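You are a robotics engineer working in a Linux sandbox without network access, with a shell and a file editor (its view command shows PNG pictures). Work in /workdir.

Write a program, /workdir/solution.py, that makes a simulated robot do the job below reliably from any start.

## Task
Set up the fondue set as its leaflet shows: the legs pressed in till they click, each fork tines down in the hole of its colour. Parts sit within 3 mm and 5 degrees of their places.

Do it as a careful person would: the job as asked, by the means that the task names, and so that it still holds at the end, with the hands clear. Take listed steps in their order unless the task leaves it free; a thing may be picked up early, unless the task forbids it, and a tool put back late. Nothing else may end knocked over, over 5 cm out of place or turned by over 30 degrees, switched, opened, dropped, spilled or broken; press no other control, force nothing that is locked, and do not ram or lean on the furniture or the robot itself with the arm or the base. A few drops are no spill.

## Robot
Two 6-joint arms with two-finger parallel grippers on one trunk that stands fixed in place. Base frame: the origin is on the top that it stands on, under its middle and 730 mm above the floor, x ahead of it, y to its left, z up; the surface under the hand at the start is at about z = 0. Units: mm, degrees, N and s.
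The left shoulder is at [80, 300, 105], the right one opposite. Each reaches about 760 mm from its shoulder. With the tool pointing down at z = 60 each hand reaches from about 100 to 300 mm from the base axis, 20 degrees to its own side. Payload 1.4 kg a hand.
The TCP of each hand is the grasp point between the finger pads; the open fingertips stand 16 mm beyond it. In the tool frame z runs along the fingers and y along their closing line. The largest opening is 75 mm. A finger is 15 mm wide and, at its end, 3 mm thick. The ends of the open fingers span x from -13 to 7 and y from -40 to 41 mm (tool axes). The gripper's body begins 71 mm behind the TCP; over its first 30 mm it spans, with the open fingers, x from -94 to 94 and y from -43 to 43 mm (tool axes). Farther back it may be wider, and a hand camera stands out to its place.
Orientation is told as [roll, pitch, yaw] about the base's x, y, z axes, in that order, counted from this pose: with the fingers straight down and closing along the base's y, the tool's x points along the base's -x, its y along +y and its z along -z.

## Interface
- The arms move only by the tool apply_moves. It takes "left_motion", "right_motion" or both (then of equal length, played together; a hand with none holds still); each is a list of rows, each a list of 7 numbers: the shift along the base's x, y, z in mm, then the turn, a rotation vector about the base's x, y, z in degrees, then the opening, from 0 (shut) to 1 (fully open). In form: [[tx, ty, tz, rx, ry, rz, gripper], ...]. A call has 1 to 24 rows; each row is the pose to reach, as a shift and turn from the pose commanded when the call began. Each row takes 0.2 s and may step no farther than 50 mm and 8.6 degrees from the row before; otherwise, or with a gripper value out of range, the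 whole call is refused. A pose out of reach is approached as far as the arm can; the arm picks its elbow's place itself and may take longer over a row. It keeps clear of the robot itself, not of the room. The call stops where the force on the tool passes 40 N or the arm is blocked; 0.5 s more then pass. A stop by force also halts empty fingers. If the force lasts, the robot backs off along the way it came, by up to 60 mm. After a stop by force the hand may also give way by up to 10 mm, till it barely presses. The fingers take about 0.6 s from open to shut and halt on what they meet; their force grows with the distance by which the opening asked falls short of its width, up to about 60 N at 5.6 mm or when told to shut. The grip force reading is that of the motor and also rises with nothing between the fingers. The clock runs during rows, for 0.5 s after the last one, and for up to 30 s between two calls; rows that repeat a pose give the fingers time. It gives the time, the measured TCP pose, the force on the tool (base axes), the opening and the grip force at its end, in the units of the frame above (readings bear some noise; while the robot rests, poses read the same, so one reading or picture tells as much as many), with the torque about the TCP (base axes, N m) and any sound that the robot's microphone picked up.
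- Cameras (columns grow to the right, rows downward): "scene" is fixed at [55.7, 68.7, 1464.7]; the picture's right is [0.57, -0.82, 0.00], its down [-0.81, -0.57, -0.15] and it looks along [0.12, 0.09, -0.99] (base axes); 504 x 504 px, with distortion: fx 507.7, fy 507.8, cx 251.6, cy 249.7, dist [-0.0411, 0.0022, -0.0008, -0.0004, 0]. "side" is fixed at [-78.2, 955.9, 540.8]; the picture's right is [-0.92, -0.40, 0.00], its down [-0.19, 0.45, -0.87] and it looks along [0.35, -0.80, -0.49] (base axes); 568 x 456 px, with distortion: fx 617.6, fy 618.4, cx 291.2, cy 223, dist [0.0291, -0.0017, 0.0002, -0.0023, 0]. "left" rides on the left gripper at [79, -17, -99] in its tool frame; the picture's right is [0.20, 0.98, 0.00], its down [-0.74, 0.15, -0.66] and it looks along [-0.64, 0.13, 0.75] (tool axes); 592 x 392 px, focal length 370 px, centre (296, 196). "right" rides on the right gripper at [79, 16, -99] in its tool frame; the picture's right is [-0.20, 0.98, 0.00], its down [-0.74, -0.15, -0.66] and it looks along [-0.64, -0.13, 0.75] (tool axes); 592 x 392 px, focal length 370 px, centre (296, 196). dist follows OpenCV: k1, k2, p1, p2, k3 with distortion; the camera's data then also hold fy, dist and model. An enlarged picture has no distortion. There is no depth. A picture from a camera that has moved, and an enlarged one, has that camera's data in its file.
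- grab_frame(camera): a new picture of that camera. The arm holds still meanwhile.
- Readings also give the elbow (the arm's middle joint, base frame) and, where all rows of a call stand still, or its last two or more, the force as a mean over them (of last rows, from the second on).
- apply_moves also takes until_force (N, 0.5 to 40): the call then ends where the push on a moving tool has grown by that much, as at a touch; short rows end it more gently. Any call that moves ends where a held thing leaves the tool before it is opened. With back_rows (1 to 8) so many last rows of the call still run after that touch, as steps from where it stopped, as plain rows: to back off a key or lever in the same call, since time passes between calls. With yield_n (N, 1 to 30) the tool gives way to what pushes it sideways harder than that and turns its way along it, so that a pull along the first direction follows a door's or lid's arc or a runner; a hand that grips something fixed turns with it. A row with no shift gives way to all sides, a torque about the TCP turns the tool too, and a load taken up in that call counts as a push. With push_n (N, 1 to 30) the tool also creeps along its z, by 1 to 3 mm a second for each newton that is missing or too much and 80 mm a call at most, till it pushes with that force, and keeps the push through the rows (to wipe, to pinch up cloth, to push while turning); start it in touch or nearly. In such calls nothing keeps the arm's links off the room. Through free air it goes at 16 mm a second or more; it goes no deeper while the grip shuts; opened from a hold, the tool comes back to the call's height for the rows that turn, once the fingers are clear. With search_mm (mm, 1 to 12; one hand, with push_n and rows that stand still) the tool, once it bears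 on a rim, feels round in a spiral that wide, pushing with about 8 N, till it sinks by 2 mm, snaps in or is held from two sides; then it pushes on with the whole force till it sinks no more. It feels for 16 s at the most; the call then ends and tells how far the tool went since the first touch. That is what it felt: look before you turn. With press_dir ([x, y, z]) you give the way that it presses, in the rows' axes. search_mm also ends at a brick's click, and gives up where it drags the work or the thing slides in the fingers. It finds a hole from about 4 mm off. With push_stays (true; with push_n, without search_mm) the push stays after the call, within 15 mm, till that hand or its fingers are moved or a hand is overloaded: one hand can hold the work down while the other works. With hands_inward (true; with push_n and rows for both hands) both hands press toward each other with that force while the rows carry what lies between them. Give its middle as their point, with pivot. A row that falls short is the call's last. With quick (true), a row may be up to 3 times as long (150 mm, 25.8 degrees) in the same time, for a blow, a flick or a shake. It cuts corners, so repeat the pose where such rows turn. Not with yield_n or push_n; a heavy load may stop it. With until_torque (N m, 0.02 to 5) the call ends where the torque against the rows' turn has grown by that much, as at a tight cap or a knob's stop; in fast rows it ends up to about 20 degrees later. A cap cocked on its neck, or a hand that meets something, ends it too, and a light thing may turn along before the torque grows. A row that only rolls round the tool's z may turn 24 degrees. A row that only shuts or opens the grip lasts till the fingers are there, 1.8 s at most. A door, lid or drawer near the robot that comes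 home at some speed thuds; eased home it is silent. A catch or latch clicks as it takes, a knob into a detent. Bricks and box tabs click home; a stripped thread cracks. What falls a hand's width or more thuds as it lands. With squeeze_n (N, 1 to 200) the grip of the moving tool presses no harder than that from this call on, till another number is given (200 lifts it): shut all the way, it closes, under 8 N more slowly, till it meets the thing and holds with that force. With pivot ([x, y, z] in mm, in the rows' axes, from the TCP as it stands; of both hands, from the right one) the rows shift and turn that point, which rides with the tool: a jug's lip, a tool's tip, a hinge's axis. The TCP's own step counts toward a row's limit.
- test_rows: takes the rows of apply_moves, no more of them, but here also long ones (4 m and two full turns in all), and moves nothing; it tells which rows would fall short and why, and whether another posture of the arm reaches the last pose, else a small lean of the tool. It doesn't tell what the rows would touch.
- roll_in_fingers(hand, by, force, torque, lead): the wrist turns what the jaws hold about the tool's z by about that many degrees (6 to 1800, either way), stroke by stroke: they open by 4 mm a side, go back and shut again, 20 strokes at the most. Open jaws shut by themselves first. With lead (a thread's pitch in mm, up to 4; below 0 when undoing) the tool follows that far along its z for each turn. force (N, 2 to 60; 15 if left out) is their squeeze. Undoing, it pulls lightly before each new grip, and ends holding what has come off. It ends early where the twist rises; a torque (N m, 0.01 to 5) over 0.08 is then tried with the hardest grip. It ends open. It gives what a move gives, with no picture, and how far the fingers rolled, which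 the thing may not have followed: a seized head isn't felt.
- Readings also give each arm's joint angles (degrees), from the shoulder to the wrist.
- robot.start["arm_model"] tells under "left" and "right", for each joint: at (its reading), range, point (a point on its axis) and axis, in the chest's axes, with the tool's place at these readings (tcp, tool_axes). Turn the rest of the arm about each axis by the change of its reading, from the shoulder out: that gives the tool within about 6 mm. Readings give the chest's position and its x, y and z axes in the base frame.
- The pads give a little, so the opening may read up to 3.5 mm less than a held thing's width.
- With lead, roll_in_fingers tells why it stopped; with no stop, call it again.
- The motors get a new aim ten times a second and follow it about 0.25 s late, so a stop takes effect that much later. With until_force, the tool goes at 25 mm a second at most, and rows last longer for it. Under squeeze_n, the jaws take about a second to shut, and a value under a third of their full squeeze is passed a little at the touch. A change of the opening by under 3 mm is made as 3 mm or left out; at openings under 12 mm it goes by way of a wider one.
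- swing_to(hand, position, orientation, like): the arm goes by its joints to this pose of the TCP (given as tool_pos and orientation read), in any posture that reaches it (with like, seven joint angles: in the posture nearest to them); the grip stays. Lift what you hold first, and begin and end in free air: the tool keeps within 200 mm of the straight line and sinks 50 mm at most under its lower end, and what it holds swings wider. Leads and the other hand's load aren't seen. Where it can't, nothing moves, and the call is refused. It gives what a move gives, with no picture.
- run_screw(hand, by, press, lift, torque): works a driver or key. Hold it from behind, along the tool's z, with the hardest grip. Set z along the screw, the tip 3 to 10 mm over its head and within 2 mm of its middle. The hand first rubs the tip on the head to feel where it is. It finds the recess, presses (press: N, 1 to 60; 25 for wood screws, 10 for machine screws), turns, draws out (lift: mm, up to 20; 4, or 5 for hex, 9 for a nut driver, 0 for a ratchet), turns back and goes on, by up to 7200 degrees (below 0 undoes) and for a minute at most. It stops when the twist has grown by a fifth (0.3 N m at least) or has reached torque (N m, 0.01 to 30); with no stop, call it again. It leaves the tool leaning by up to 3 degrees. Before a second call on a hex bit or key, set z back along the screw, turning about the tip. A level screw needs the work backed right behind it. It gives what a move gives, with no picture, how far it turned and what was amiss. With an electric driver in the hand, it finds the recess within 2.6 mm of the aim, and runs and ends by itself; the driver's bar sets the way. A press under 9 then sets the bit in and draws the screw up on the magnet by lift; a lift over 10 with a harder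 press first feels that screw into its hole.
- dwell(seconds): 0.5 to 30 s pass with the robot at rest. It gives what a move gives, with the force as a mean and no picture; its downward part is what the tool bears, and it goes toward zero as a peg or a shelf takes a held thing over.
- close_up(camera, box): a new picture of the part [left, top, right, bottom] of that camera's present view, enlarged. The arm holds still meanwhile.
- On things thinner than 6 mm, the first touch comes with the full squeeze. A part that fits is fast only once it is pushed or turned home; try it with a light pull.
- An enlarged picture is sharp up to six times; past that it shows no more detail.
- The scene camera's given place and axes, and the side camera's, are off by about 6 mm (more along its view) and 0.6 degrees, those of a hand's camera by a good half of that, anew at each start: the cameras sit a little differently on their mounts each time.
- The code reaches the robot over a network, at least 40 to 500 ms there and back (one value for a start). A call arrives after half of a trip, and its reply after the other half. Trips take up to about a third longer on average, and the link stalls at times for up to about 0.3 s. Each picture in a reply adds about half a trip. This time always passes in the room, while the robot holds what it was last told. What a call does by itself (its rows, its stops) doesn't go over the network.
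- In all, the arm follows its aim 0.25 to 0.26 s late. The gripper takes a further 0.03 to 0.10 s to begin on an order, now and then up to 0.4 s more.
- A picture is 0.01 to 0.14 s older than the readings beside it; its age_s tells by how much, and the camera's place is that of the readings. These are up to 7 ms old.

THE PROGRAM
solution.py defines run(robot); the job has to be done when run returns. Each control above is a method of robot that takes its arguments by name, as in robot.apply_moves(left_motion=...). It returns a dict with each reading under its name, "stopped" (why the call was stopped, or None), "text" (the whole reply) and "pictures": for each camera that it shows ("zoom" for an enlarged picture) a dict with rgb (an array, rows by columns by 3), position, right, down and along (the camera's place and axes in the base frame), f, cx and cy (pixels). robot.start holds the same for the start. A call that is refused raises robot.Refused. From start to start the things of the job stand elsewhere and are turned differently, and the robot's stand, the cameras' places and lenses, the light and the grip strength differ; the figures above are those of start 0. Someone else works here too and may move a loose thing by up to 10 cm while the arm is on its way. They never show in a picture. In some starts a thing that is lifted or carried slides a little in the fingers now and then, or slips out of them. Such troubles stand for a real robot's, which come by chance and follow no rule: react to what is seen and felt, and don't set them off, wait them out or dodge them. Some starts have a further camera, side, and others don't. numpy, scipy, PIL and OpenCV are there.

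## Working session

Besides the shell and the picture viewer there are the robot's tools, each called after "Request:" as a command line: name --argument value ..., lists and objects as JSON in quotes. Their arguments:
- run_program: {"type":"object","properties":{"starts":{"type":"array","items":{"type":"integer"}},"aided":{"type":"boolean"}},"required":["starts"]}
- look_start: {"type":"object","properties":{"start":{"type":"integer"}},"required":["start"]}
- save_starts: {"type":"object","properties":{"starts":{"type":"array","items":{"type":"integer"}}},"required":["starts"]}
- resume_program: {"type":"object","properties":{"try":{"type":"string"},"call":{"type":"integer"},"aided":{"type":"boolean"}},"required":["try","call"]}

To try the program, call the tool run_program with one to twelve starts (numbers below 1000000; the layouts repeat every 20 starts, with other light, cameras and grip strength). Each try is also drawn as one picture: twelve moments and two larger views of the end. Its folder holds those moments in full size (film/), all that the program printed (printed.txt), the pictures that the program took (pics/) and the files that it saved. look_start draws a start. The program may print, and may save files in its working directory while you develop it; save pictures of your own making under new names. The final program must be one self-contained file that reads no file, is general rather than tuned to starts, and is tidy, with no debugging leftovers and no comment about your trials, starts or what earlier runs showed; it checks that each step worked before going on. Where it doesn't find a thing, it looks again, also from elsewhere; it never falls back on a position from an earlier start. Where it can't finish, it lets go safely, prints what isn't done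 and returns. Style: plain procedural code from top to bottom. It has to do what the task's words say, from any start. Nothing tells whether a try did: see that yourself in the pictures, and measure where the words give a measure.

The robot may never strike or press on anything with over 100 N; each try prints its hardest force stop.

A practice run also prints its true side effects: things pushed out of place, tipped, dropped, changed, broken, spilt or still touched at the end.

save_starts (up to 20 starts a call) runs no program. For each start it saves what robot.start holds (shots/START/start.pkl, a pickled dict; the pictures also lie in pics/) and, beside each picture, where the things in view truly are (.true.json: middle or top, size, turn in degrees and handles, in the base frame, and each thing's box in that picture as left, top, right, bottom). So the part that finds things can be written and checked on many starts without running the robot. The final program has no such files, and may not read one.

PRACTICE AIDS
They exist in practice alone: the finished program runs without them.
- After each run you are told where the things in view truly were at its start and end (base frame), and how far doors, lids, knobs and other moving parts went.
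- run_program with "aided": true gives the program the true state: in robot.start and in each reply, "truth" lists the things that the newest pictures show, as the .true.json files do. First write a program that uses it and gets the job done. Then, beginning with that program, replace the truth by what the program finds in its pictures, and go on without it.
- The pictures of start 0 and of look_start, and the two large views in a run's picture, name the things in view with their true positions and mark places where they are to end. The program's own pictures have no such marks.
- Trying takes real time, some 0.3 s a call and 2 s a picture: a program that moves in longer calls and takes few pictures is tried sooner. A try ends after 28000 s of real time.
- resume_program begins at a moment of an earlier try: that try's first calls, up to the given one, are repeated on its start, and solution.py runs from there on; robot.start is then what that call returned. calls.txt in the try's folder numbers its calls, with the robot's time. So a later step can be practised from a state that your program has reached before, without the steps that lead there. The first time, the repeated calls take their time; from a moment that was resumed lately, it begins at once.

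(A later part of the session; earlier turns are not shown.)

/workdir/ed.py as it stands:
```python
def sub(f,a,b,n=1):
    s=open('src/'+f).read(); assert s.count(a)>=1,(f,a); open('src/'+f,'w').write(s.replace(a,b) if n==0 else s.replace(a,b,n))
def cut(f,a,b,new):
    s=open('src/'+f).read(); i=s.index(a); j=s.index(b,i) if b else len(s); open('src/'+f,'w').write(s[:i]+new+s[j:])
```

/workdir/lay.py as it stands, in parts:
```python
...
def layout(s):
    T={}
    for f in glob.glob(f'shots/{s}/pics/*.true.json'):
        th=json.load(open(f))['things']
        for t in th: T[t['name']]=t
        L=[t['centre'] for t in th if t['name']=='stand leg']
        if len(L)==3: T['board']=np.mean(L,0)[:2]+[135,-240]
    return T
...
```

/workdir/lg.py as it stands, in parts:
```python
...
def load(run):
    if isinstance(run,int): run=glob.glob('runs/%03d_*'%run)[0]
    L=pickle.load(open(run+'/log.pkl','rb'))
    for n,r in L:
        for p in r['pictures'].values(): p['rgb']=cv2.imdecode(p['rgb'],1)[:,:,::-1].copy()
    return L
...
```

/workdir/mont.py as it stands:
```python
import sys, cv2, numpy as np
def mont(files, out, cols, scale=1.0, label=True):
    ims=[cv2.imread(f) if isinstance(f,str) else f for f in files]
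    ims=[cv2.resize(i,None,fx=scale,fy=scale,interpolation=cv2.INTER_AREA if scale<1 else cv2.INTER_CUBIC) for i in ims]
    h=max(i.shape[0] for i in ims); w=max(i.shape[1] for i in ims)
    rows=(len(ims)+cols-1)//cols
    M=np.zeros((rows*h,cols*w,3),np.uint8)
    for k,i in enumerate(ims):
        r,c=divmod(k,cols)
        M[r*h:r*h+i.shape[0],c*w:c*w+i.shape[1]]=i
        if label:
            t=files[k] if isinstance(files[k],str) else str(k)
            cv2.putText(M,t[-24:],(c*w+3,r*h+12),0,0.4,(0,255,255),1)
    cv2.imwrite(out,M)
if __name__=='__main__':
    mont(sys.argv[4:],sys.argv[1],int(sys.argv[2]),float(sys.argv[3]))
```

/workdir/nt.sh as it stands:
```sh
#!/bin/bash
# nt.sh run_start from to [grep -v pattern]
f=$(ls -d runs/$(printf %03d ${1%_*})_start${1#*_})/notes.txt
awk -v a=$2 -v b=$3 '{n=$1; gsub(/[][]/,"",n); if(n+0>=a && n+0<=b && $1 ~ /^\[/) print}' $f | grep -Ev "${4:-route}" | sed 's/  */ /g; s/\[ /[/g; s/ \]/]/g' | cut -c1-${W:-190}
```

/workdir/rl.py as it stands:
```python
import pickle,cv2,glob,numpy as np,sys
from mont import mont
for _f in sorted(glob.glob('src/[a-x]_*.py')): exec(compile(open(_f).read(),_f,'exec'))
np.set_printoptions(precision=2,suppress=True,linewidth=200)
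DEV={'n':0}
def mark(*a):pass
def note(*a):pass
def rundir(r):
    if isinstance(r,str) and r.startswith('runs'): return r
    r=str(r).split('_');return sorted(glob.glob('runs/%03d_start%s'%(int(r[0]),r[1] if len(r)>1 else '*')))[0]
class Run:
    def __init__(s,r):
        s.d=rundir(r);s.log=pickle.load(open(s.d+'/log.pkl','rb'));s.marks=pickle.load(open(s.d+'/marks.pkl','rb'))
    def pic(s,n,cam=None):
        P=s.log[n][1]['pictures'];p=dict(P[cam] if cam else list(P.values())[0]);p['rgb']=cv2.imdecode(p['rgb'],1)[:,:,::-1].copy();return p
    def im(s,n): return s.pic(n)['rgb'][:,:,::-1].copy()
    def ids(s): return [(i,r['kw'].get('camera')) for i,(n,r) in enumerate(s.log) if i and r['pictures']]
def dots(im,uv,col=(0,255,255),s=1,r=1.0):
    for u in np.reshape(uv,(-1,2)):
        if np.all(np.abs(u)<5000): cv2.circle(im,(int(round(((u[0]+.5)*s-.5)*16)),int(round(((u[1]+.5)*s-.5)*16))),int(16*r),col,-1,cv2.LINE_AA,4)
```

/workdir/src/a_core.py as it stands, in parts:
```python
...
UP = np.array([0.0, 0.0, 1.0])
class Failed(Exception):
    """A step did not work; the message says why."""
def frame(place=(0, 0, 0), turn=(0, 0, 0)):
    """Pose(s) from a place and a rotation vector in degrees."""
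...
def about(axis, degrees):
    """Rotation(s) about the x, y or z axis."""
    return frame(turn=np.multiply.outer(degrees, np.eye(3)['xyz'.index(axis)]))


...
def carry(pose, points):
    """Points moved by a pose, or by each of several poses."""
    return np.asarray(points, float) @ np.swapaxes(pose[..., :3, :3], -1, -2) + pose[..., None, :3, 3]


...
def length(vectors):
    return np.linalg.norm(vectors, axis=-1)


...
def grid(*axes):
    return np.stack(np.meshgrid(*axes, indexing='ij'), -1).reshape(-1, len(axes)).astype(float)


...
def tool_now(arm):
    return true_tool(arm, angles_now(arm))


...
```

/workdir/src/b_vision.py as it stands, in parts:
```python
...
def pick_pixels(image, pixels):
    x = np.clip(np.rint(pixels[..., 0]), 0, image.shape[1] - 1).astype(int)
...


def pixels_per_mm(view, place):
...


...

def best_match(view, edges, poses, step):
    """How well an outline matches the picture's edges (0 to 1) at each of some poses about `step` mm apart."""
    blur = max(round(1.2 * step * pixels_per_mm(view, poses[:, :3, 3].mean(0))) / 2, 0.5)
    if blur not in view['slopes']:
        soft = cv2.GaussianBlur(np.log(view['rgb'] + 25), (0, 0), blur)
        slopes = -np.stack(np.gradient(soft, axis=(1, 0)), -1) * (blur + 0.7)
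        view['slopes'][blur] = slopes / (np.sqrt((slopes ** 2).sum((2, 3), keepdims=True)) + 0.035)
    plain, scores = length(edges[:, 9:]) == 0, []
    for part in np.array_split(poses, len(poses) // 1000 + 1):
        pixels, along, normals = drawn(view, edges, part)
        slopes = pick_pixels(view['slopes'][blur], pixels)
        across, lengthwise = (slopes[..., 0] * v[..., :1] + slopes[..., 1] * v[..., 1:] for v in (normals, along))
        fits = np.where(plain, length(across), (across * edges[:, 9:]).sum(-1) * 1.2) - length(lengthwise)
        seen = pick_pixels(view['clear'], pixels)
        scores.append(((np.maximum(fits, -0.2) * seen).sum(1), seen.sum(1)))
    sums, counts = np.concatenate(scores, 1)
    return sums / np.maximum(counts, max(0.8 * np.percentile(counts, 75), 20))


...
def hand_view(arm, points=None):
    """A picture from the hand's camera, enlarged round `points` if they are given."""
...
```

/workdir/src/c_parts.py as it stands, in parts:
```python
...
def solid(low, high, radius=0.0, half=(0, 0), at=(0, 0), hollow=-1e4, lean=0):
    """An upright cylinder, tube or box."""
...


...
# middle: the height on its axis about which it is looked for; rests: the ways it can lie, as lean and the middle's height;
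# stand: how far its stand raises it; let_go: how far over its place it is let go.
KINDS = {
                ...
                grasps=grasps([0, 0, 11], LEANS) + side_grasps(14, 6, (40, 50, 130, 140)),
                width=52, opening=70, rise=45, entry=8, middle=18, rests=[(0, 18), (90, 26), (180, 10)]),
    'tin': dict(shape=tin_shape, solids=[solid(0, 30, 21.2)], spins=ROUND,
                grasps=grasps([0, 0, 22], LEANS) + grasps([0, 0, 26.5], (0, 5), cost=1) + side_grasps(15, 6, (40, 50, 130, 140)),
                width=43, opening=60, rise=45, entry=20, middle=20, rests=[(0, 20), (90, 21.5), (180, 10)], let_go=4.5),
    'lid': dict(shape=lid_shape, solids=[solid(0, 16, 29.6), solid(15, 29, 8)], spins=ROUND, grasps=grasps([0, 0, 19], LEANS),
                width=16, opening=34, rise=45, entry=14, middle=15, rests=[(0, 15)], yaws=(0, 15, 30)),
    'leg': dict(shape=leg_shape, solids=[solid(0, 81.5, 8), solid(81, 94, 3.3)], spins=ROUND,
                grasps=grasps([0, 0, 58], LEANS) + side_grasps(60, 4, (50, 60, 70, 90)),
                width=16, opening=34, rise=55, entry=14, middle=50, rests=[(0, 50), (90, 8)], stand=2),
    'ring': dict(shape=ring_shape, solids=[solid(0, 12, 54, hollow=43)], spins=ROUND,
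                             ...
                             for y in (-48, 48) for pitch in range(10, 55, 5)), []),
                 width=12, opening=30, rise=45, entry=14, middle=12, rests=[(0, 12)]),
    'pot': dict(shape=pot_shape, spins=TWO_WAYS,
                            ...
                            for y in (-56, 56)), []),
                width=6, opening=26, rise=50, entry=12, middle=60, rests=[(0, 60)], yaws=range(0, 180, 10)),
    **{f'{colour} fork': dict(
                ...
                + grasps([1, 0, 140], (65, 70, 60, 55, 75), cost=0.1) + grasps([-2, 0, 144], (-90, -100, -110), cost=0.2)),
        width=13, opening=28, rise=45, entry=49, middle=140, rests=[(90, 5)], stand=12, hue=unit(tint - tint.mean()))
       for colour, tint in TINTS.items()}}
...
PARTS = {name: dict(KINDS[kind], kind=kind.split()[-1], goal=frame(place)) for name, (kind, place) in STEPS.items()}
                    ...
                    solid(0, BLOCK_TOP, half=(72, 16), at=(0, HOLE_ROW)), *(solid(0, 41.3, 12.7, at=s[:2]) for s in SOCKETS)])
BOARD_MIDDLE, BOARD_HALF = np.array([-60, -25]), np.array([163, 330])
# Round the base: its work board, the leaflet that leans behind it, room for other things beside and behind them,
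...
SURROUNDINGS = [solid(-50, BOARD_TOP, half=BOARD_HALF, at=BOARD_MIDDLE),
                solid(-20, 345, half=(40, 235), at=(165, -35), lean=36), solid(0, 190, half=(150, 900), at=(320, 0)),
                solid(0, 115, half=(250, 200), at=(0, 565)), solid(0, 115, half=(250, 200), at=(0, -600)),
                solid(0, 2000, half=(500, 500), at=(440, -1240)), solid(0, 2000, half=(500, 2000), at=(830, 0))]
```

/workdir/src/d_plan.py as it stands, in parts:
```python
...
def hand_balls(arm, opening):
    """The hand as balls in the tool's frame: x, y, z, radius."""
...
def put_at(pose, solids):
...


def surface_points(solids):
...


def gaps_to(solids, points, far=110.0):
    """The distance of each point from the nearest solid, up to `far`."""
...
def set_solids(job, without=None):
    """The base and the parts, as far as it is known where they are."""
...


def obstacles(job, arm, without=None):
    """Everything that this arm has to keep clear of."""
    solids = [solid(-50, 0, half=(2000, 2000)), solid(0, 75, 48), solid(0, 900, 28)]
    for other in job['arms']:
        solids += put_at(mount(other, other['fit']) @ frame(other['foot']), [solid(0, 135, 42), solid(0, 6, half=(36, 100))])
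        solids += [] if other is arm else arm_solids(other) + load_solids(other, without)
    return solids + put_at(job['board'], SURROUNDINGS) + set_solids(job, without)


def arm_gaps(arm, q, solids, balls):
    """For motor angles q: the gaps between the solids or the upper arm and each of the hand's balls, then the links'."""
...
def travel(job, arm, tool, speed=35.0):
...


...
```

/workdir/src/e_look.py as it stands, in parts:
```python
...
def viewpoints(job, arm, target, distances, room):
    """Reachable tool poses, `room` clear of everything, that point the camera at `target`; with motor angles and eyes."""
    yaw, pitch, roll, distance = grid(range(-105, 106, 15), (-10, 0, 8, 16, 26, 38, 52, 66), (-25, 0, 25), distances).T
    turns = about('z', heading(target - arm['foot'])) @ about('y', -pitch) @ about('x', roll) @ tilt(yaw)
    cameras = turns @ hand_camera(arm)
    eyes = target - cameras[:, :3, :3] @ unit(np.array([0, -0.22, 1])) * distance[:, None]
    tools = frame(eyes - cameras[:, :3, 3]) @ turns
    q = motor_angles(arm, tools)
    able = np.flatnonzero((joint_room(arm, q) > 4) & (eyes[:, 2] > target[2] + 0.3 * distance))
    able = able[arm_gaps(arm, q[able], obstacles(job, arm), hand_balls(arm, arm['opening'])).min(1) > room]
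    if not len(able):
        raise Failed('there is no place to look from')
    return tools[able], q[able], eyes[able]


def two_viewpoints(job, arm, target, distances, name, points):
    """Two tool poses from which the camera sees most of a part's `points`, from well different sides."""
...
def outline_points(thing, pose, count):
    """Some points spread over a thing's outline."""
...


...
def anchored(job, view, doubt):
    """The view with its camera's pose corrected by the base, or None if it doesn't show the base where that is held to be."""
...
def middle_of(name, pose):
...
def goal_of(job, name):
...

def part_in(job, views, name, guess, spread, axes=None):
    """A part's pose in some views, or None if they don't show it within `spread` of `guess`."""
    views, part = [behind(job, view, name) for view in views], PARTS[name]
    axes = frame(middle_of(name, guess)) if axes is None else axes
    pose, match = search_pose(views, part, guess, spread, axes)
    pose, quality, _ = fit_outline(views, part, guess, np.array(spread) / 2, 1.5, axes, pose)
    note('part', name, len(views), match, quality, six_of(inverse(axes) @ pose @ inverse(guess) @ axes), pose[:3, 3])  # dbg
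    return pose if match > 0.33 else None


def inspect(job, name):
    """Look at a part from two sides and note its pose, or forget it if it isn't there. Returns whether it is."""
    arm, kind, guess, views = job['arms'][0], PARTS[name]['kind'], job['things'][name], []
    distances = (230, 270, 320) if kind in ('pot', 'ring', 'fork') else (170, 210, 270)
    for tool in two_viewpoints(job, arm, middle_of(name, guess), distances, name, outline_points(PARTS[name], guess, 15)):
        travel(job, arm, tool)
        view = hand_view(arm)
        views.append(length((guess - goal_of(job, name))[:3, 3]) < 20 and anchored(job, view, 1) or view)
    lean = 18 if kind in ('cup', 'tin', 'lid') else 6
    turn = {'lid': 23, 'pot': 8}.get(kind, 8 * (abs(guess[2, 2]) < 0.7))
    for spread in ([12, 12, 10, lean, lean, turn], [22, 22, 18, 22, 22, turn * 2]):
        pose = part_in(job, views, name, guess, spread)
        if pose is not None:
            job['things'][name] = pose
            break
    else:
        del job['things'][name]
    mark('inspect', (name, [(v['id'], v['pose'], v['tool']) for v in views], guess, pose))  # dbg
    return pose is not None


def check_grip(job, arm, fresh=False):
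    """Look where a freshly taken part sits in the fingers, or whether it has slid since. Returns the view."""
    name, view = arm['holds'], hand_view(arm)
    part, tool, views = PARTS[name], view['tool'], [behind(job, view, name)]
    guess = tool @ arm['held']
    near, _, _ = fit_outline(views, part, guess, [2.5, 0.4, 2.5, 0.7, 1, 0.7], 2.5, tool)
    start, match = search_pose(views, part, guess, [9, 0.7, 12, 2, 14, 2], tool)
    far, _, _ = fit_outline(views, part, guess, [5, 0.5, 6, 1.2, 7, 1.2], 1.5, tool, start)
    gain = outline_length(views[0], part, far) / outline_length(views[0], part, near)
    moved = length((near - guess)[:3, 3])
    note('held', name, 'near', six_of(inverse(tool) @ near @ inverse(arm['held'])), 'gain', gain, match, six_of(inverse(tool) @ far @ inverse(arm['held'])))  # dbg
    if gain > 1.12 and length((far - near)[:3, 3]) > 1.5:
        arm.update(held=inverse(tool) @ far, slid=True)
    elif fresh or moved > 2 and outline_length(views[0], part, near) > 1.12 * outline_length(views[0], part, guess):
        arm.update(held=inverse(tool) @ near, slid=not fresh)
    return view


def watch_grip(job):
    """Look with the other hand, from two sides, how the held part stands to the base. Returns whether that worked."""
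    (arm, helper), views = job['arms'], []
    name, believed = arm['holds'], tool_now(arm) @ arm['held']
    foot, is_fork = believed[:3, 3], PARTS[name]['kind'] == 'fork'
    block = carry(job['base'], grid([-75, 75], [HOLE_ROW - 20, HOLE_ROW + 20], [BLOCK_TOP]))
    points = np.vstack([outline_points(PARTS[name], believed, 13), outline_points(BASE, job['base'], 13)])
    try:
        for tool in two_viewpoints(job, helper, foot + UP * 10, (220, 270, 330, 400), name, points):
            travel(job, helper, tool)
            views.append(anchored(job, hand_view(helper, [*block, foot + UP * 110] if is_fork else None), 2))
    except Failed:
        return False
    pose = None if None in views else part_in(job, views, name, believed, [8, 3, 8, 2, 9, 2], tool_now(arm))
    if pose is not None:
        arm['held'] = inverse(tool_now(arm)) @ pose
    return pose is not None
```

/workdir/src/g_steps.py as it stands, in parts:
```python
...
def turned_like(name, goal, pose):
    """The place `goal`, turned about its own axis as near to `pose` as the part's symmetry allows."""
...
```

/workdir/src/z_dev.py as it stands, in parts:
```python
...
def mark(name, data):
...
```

View /workdir/v/a.png

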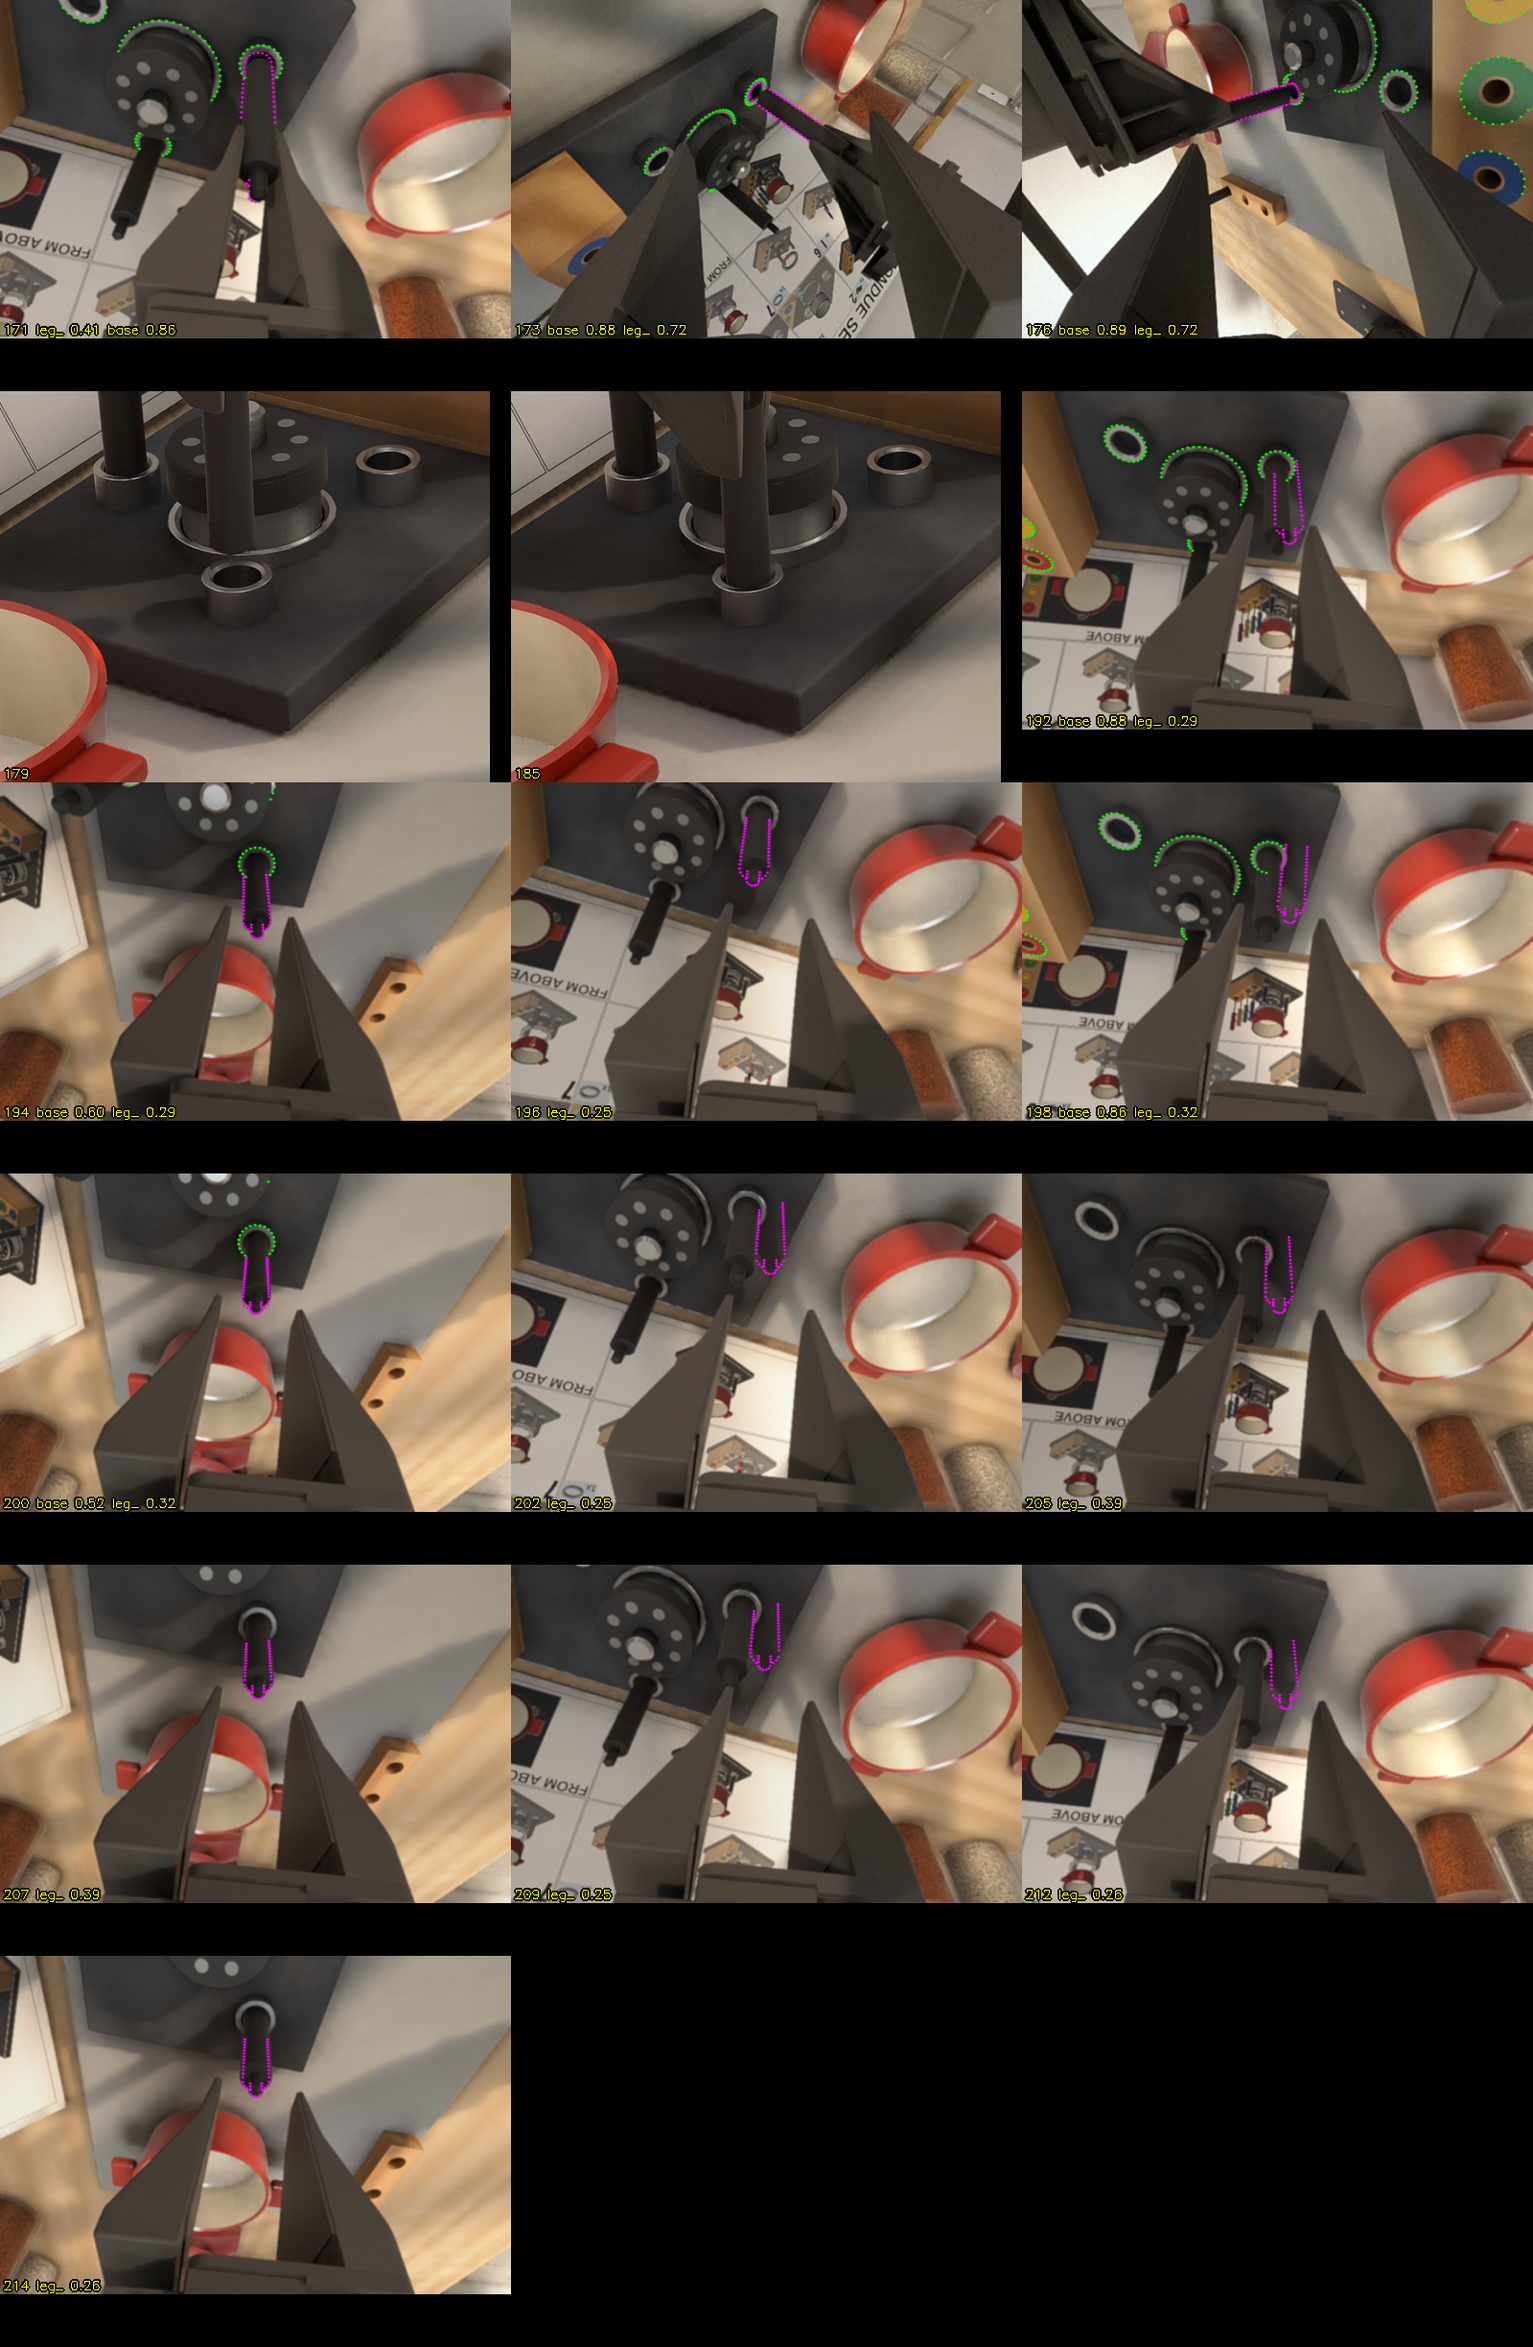

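```bash
cd /workdir && ls runs/014_start45 | head -20; ls runs/014_start45/pics | tail -4; cat lay.py | head -30; python3 - <<'E'
from rl import *
R=Run('14_45')
print(R.log[0][1]['truth'][:3] if isinstance(R.log[0][1]['truth'],list) else str(R.log[0][1]['truth'])[:1500])
E
grep -h "in place" runs/01[34]*/notes.txt | sed 's/  */ /g' | grep -v "leg 2" | awk '{print}' | head -50
```

```text
calls.txt
film
film.png
log.pkl
marks.pkl
notes.txt
pics
printed.txt
solution.py
350_left.json
350_left.png
352_left.json
352_left.png
import json,glob,numpy as np,pickle
def layout(s):
    T={}
    for f in glob.glob(f'shots/{s}/pics/*.true.json'):
        th=json.load(open(f))['things']
        for t in th: T[t['name']]=t
        L=[t['centre'] for t in th if t['name']=='stand leg']
        if len(L)==3: T['board']=np.mean(L,0)[:2]+[135,-240]
    return T
if __name__=='__main__':
  for s in range(20):
    T=layout(s);b=T['board']+[64,0]; ax=np.array([60,300 if b[1]>0 else -300])
    print(s,b[:2],'fondue base' in T,' '.join('%s r%d az%d t%d|'%(n.split()[1],np.hypot(*(np.array(T[n]['centre'][:2])-ax)),np.degrees(np.arctan2(*(np.array(T[n]['centre'][:2])-ax)[::-1])),T[n]['tilt']) if n in T else 'NO '+n for n in ('burner cup','fuel tin','burner lid','pot ring','fondue pot')), T['fondue pot']['yaw'])
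[{'name': 'burner cup', 'centre': [257.0, 393.0, 24.0], 'size': [52.0, 52.0, 28.0], 'yaw': -171.0, 'tilt': 0, 'foot_top_z': [10.0, 38.0]}, {'name': 'fuel tin', 'centre': [220.0, 295.0, 25.0], 'size': [43.0, 43.0, 30.0], 'yaw': -90.0, 'tilt': 0, 'foot_top_z': [10.0, 40.0]}, {'name': 'burner lid', 'centre': [169.0, 215.0, 25.0], 'size': [60.0, 60.0, 30.0], 'yaw': -122.0, 'tilt': 0, 'foot_top_z': [10.0, 40.0]}]
[43] in place? cup [-140.59 39.45 -16.87] [-4.21 4.41 0.16]
[44] in place? cup [-131.17 62.03 -17.65] [-0. 0. -0.]
[45] in place? cup [-125.23 74.76 -15.93] [-5.18 0.65 0.03]
[80] in place? cup [-259.95 -129.14 -25.58] [-0. -0. 0.]
[44] in place? cup [-162.08 69.63 -17.02] [ 0. -0. -0.]
[43] in place? cup [-160.02 -19.41 -18.47] [ 0. -0. 0.]
[45] in place? cup [-165.48 102.7 -14.68] [-4.41 0.87 0.03]
[70] in place? cup [ 0.21 -1.82 -0.88] [-0.98 0.6 0.01]
[92] in place? tin [-128.85 -96.99 -30.36] [-179.55 0.01 2.75]
[135] in place? tin [ 3.21 3.16 -4.95] [-142.54 -3.24 -105.15]
[139] in place? tin [ 12.28 -0.58 -12.7 ] [156.61 -0.2 88.26]
[151] in place? tin [ 3.19 3.11 -2.46] [-167.62 -0.45 -63.49]
[164] in place? tin [ -4.1 -1.71 -11.37] [-151.02 -9.32 -67.3 ]
[176] in place? tin [ -3.01 4.04 -20.09] [-153.4 -7.64 -69.46]
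[181] in place? tin [ -2.3 4.23 -20.65] [-145.75 -11.67 -74.8 ]
[186] in place? tin [ -1.27 5.44 -22.14] [-148.43 -9.07 -79.18]
[191] in place? tin [ 3.36 5.12 -25.18] [-149.75 -9.13 -74.42]
[220] in place? tin [-154.16 -88.52 -23.52] [-124.83 -15.5 -111.73]
[227] in place? tin [-154.3 -85.12 -23.01] [118.34 -22.7 109.59]
[234] in place? tin [-155.99 -87.09 -20.1 ] [-119.65 -22.69 -107.23]
[49] in place? cup [-139.65 42.7 -18.15] [ 1.01 4.47 -0.04]
[73] in place? cup [-0.67 -1.77 -0.65] [-2.78 -1.92 -0.05]
[43] in place? cup [-123.91 80.59 -18. ] [-1.55 -0.72 -0.01]
[67] in place? cup [-0.72 -1.66 -0.47] [-1.74 -1.03 -0.02]
[71] in place? tin [-162.84 -17.31 -20.76] [ 0.06 1.06 -0. ]
[98] in place? tin [ 1.94 -0.12 -0.08] [ 0.96 0.05 -0. ]
[102] in place? lid [-216.87 -97.41 -36.96] [-1.83 0.53 0.01]
[126] in place? lid [ 1.05 -0.59 -0.53] [-0.23 -0.24 -0. ]
[130] in place? leg 1 [-252.07 172.67 -14.64] [ 0.76 0.32 -0. ]
[155] in place? leg 1 [ 1.57 -0.06 -0.5 ] [ 0.58 -0.63 0. ]
[64] in place? cup [-146.29 164.76 -2.59] [179.51 -0. 0.29]
[69] in place? cup [-146.25 164.53 -2.22] [179.06 0.01 -1.74]
[74] in place? cup [-146.07 164.59 -2.78] [179.69 -0. 0.05]
[79] in place? cup [-146.2 164.84 -3.16] [179.12 0.01 -0.66]
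[84] in place? cup [-145.73 164.14 -2.21] [-179.73 0. 0.88]
[89] in place? cup [-145.25 163.02 -2.24] [-173.65 -0.45 -8.3 ]
[93] in place? cup [-146.26 165.42 -3.1 ] [-177.86 -0.04 -2.06]
[97] in place? cup [-144.79 165.36 -4.25] [-176.26 0.28 9.31]
[102] in place? cup [-146.17 164.22 -2.21] [-179.83 -0. -0.02]
[107] in place? cup [-145.93 165.37 -2.97] [-179.1 0.04 6.22]
[112] in place? cup [-145.9 164.39 -2.59] [-177.53 0.07 3.43]
[117] in place? cup [-145.84 163.98 -1.9 ] [-179.81 0. 1.1 ]
```

```bash
cd /workdir && cat > res.py <<'E'
# res.py run: last true offsets of the parts from their places (aided runs)
import sys,glob,pickle,numpy as np
from lay import layout
G={'burner cup':[(0,0,42)],'fuel tin':[(0,0,47)],'burner lid':[(0,0,64)],'stand leg':[(58,0,76),(-29,50.2,76),(-29,-50.2,76)],'pot ring':[(0,0,116)],'fondue pot':[(0,0,146)]}
for d in sorted(glob.glob('runs/%03d_start*'%int(sys.argv[1]))):
    s=int(d.split('start')[1]);seat=np.r_[np.round(layout(s%20)['board']/10)*10+[60,25],0]
    log=pickle.load(open(d+'/log.pkl','rb'));last={}
    for n,r in log:
        for t in r.get('truth',[]):
            c=np.array(t['centre'])-seat
            if t['name'] in G:
                g=np.array(G[t['name']]);k=np.linalg.norm(g-c,axis=1).argmin()
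                if np.linalg.norm(g[k]-c)<15: last[t['name'].split()[1]+str(k if len(g)>1 else '')]=(c-g[k],t['tilt'])
    print(s,seat[:2],' '.join('%s(%d,%d,%d)t%d'%(n,*np.round(v),t) for n,(v,t) in last.items()))
E
python3 res.py 14; python3 res.py 12; python3 res.py 11; python3 res.py 9; W=200 ./nt.sh 14_45 52 100 "route|viewp"
```

```text
20 [380. 265.] cup(0,1,0)t0
41 [ 430. -135.] cup(-1,0,0)t0
45 [380. 315.] cup(0,-1,0)t0 tin(2,0,0)t0 lid(1,-1,0)t0 leg0(0,0,0)t0 leg1(0,0,0)t0
54 [430. 215.] 
1 [ 430. -135.] cup(0,0,0)t0 tin(2,0,0)t0 lid(0,0,0)t0 leg0(0,0,0)t0
14 [430. 215.] cup(0,1,0)t0 tin(-1,2,0)t0 lid(1,1,0)t0 leg0(0,0,0)t0 leg2(-1,3,13)t1
5 [380. 315.] cup(-1,0,0)t0 tin(1,0,0)t0 leg0(0,0,0)t0
3 [380. 315.] 
20 [380. 265.] cup(-1,0,0)t0 tin(0,0,0)t0 lid(-2,0,0)t0 leg0(0,0,0)t0 leg1(0,0,0)t0 leg2(0,0,0)t0 ring(-1,-1,0)t0 pot(-4,3,5)t6
[52] play left 8 136.80 at [376.8 309.83 84.92] lag [0.3 -0.96 3.04] F [-1.5, 0.3, 1.6] w 50.70 51.10 
[53] held cup near [-0. 0.17 -0.08 -0.05 0.17 0.01] gain 0.88 0.73 [0.95 0.29 -1.72 0.38 -4.91 -0.01]
[54] play left 5 138.90 at [376.87 311.17 67.39] lag [0.33 0.37 -0.45] F [-1.8, -0.2, 1.1] w 50.70 50.70 
[54] bring 16 [-0.04 0.48 15.53 -0.02 0.33 -0.07]
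[55] held cup near [0.14 0.1 -0.23 0.08 0.25 -0.01] gain 1.11 0.75 [1.72 -0.49 -3.59 -0.12 -0.68 -0.01]
[55] base 0.80 [-0.67 0.79 0.02 0.04 -0.11 0.08]
[56] play left 3 140.70 at [375.61 312.11 61.11] lag [-0.18 0.53 -1.77] F [2.7, -0.1, 0.1] w 50.70 51.40 
[56] bring 11 [-0.46 0.32 9.23 -0.18 0.13 0.06]
[58] play left 3 142.20 at [375.92 311.51 53.22] lag [0.15 -0.06 0.34] F [-2.6, -0.2, -0.6] w 50.70 51.60 
[58] bring 1 [0.15 0.03 1.34 0.01 0.01 -0.13]
[59] play left 2 143.20 at [376.13 311.21 51.75] lag [0.36 -0.35 1.85] F [3.4, 0.0, 7.9] w 50.70 50.90 
[59] bring -2 [0.56 -0.17 -0.14 -0.12 -0.18 -0.05]
[61] play left 2 144.60 at [376.42 310.81 51.95] lag [0.3 -0.4 0.2] F [-3.6, 1.1, 1.3] w 50.70 51.10 
[62] play left 2 145.80 at [377.19 308. 52.54] lag [1.1 -3.2 0.7] F [-0.8, -1.3, 3.0] w 61.60 0.10 
[63] play left 6 147.60 at [377.02 310.33 92.75] lag [0.89 -0.88 -1.04] F [1.4, 0.6, -2.8] w 61.60 0.10 
[64] play left 4 149.50 at [347.8 311.92 126.57] lag [-0.08 -0.56 1.09] F [5.7, 0.2, 1.7] w 61.60 0.10 
[65] base 0.95 [-0.11 -0.03 -0.06 0.08 -0.13 -0.03]
[66] play left 17 153.80 at [374.69 297.87 129.64] lag [-0.2 2.29 1.08] F [3.9, 0.5, 2.1] w 61.60 0.10 
[67] base 0.93 [-1.51 0.83 -0.17 -0.04 -0.13 0.15]
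[67] part cup 2 0.84 0.41 [-0.34 -1.7 -0.36 -1.87 0.22 0.] [375.43 309.66 26.84]
[67] in place? cup [-0.72 -1.66 -0.47] [-1.74 -1.03 -0.02]
[68] play left 8 157.40 at [216.9 296.4 77.44] lag [0.25 0.13 -0.8] F [3.0, -0.9, 1.6] w 61.60 0.00 
[70] play left 17 161.70 at [218.3 292.1 76.71] lag [0.28 -0.57 -1.56] F [3.8, -0.7, 0.9] w 61.60 0.00 
[71] part tin 2 0.74 0.70 [-2.22 0.52 0.94 0.06 1.06 0.] [212.95 294.31 10.94]
[71] in place? tin [-162.84 -17.31 -20.76] [0.06 1.06 -0.]
[71] grasp tin [1, 0] 0.97 0.98
[72] play left 12 165.90 at [212.59 293.01 108.79] lag [-0.78 -1.28 -0.22] F [0.7, -1.1, 0.9] w 61.60 0.00 
[73] part tin 1 0.82 0.97 [1.3 0.7 -1.49 -0.01 0.07 0.] [214.59 294.98 9.45]
[74] play left 6 168.30 at [214.93 295.08 79.02] lag [0.19 0.08 1.5] F [0.7, -0.3, 1.4] w 61.60 0.20 
[75] part tin 1 0.79 0.88 [-0.14 -0.14 0.24 0.03 -0. 0.] [214.45 294.85 9.68]
[76] play left 6 170.60 at [214.39 295.34 48.13] lag [-0.22 0.48 0.39] F [-1.1, 0.2, 2.1] w 61.60 0.10 
[77] play left 2 171.80 at [214.51 295.56 48.25] lag [-0.12 0.68 0.49] F [-1.6, -1.4, -0.2] w 41.00 50.70 
[78] play left 7 173.80 at [214.19 294.56 90.51] lag [-0.41 -0.3 -2.25] F [0.1, 0.6, -1.9] w 41.00 50.90 
[79] held tin near [0.16 0.4 0.51 -0.1 -0.22 0.01] gain 0.85 0.82 [2.13 0.04 0.05 -0.32 -3.64 0.03]
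[79] place tin 36 0.99 [376.15 311.6 36.2 0. 0. -10.99]
[80] play left 9 176.90 at [379.09 312.67 118.3] lag [2.65 1.48 0.98] F [-5.6, -1.0, -2.6] w 41.00 50.80 
[81] held tin near [0.03 -0.04 0.05 -0.12 -0.03 0.01] gain 1.00 0.72 [0.03 -0.05 0.05 -0.17 -0.03 0.01]
[82] play left 5 179.00 at [375.48 311.02 102.87] lag [-0.92 -0.19 -0.41] F [2.4, -0.4, 0.4] w 41.00 50.60 
[82] bring 28 [-0.86 -0.31 27.57 0.07 -0.01 -0.06]
[83] held tin near [0.33 -0.04 -0.41 -0.13 0.07 0.01] gain 0.84 0.75 [2.07 -0.03 -0.65 -0.06 -3.35 0.]
[83] base 0.95 [-0.62 -0.32 0.09 0.06 -0.02 -0.09]
[84] play left 3 180.80 at [374.27 310.33 99.56] lag [-1.47 -0.49 1.19] F [1.5, 1.5, 0.3] w 41.00 50.90 
[84] bring 23 [-1.35 -0.73 24.18 0. -0. -0.09]
[85] play left 2 181.80 at [374.88 310.53 98.57] lag [-0.87 -0.29 0.19] F [-2.7, 1.2, 0.0] w 41.00 50.60 
[85] bring 23 [-0.73 -0.41 23.19 0.02 -0.1 0.01]
[86] play left 2 182.90 at [374.88 310.53 98.57] lag [-0.87 -0.29 0.19] F [-1.6, -0.3, -0.8] w 41.00 51.00 
[86] bring 23 [-0.73 -0.41 23.19 0.02 -0.1 0.01]
[87] play left 2 183.90 at [375.49 310.83 97.77] lag [-0.27 0.01 -0.61] F [-2.6, 0.7, -1.1] w 41.00 51.40 
[87] bring 23 [-0.26 -0.01 22.39 0. -0. 0.01]
[89] play left 4 185.50 at [375.91 310.53 89.47] lag [0.16 -0.27 1.09] F [2.2, 0.0, 0.9] w 41.00 51.30 
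[89] bring 13 [0.14 -0.24 14.09 -0.01 0.1 0.01]
[90] play left 5 187.20 at [376.86 311.06 73.89] lag [1.1 0.26 0.5] F [0.9, -0.2, 0.7] w 41.00 50.30 
[90] bring -2 [1.04 0.46 -1.49 0. -0. 0.11]
[92] play left 2 188.50 at [377.66 311.26 73.8] lag [0.8 0.2 -0.1] F [-3.3, 0.2, -0.9] w 41.00 51.00 
[93] play left 2 189.70 at [377.56 311.26 73.8] lag [0.7 0.2 -0.1] F [-1.4, 0.4, 0.0] w 53.00 0.20 
[94] play left 6 191.60 at [378.87 311.57 114.59] lag [2. 0.52 -1.32] F [0.9, 0.4, -3.0] w 53.00 0.10 
[95] play left 5 193.80 at [362.18 303.61 139.28] lag [0.28 -0.48 1.08] F [-5.0, -1.1, -2.3] w 53.00 0.10 
[96] base 0.97 [-1.6 1.22 -0.23 -0.01 -0. 0.17]
[97] play left 17 198.10 at [384.05 296.59 139.16] lag [0.04 -0.19 0.96] F [1.7, 0.5, 0.6] w 53.00 0.20 
[98] base 0.96 [-1.6 1.11 -0.03 -0.08 -0.12 0.15]
[98] part tin 2 0.79 0.81 [1.48 -0. -3.18 0.89 -0.11 0.] [378.14 311.81 31.62]
[98] in place? tin [1.94 -0.12 -0.08] [0.96 0.05 -0.]
[99] play left 12 202.10 at [170.99 213.22 74.] lag [-0.42 1.24 1.33] F [2.8, -0.9, 0.2] w 53.00 0.20 
```

```bash
cd /workdir && cp -r src src_bak2 && python3 - <<'E'
from ed import *
# --- static edges count little when a part is searched again
cut('b_vision.py','def best_match(','    plain, scores =','''def edge_slopes(view, blur):
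    """The picture's edges; those that an earlier picture from the same place also shows count little."""
    if blur not in view['slopes']:
        soft = cv2.GaussianBlur(np.log(view['rgb'] + 25), (0, 0), blur)
        slopes = -np.stack(np.gradient(soft, axis=(1, 0)), -1) * (blur + 0.7)
        size = partial(np.linalg.norm, axis=(2, 3), keepdims=True)
        slopes /= size(slopes) + 0.035
        if 'earlier' in view:
            slopes *= np.clip(size(slopes - edge_slopes(view['earlier'], blur)) / (size(slopes) + 0.1) * 1.5, 0.4, 1)
        view['slopes'][blur] = slopes
    return view['slopes'][blur]


def best_match(view, edges, poses, step):
    """How well an outline matches the picture's edges (0 to 1) at each of some poses about `step` mm apart."""
    blur = max(round(1.2 * step * pixels_per_mm(view, poses[:, :3, 3].mean(0))) / 2, 0.5)
''')
sub('b_vision.py',"pick_pixels(view['slopes'][blur], pixels)","pick_pixels(edge_slopes(view, blur), pixels)")
# --- least match by kind
sub('c_parts.py',"# stand: how far its stand raises it; let_go: how far over its place it is let go.","# stand: how far its stand raises it; let_go: how far over its place it is let go; match: the least that shows it is there.")
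sub('c_parts.py',"rests=[(0, 18), (90, 26), (180, 10)])","rests=[(0, 18), (90, 26), (180, 10)], match=0.45)")
sub('c_parts.py',"let_go=4.5)","let_go=3.5,\n                match=0.5)")
sub('c_parts.py',"yaws=(0, 15, 30))","yaws=(0, 15, 30), match=0.52)")
sub('c_parts.py',"stand=2)","stand=2, match=0.5)")
sub('c_parts.py',"rests=[(0, 12)])","rests=[(0, 12)], match=0.42)")
sub('c_parts.py',"yaws=range(0, 180, 10))","yaws=range(0, 180, 10), match=0.42)")
sub('c_parts.py',"stand=12, hue","stand=12, match=0.33,\n        hue")
sub('c_parts.py',"BOARD_MIDDLE, BOARD_HALF =","TABLE = solid(-50, 0, half=(2000, 2000))\nBOARD_MIDDLE, BOARD_HALF =")
sub('d_plan.py',"[solid(-50, 0, half=(2000, 2000)), solid(0, 75, 48)","[TABLE, solid(0, 75, 48)")
# --- viewpoints
sub('e_look.py',"grid(range(-105, 106, 15), (-10","grid(range(-165, 181, 15), (-10")
cut('e_look.py',"    able = able[arm_gaps(arm, q[able]","    return tools[able]",'''    gaps = arm_gaps(arm, q[able], obstacles(job, arm), hand_balls(arm, arm['opening'])).min(1)
    able = able[gaps > np.clip(np.sort(gaps)[-20:].min(initial=room), room / 2, room)]
    if not len(able):
        raise Failed('there is no place to look from')
''')
sub('e_look.py',"return pose if match > 0.33 else None","return pose if match > part['match'] * share else None")
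sub('e_look.py',"def part_in(job, views, name, guess, spread, axes=None):","def part_in(job, views, name, guess, spread, axes=None, share=1.0):")
sub('e_look.py',"believed, [8, 3, 8, 2, 9, 2], tool_now(arm))","believed, [8, 3, 8, 2, 9, 2], tool_now(arm), 0.75)")
cut('e_look.py',"def inspect(","def check_grip",'''def near_goal(job, name, pose):
    return length((pose - goal_of(job, name))[:3, 3]) < 20


def could_lie(job, name, pose):
    """Whether a loose part could lie like this: on something, and not sunk into anything."""
    under = [TABLE, *put_at(job['board'], SURROUNDINGS[:1]), *set_solids(dict(job, stands=[]), name)]
    gaps = gaps_to(under, carry(pose, surface_points(PARTS[name]['solids'])))
    return -8 < gaps.min() < 9 + PARTS[name].get('stand', 0) and gaps_to(under[2:], middle_of(name, pose)[None])[0] > 4


def inspect(job, name):
    """Look at a part from two sides and note its pose, or forget it if it isn't there. Returns whether it is."""
    arm, kind, guess, views = job['arms'][0], PARTS[name]['kind'], job['things'][name], []
    distances = (230, 270, 320) if kind in ('pot', 'ring', 'fork') else (170, 210, 270)
    in_set = near_goal(job, name, guess)
    for tool in two_viewpoints(job, arm, middle_of(name, guess), distances, name, outline_points(PARTS[name], guess, 15)):
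        travel(job, arm, tool)
        view = hand_view(arm)
        views.append(in_set and anchored(job, view, 1) or view)
    lean = 18 if kind in ('cup', 'tin', 'lid') else 6
    turn = {'lid': 23, 'pot': 8}.get(kind, 8 * (abs(guess[2, 2]) < 0.7))
    middle = frame(UP * PARTS[name]['middle'])
    upright = [guess @ frame(UP * PARTS[name]['solids'][0][-1]) @ about('x', 180)] if guess[2, 2] < -0.7 else []
    tries = [(turned_like(name, goal_of(job, name), guess), [3, 3, 3, 3, 3, turn], 0.85)] * in_set
    tries += [(start, [12, 12, 10, lean, lean, turn], 1 + 0.25 * (start is not guess)) for start in (*upright, guess)]
    del job['things'][name]
    for start, spread, share in tries + [(guess, [22, 22, 18, 22, 22, turn * 2], 1.1)]:
        pose = part_in(job, views, name, start, spread, share=share)
        if pose is not None and (near_goal(job, name, pose) or could_lie(job, name, pose)):
            job['things'][name] = pose
            break
    mark('inspect', (name, [(v['id'], v['pose'], v['tool']) for v in views], guess, pose))  # dbg
    return name in job['things']


''')
sub('e_look.py',"    middle = frame(UP * PARTS[name]['middle'])\n    upright = [guess","    upright = [guess")
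E
```

```text
(no output)
```

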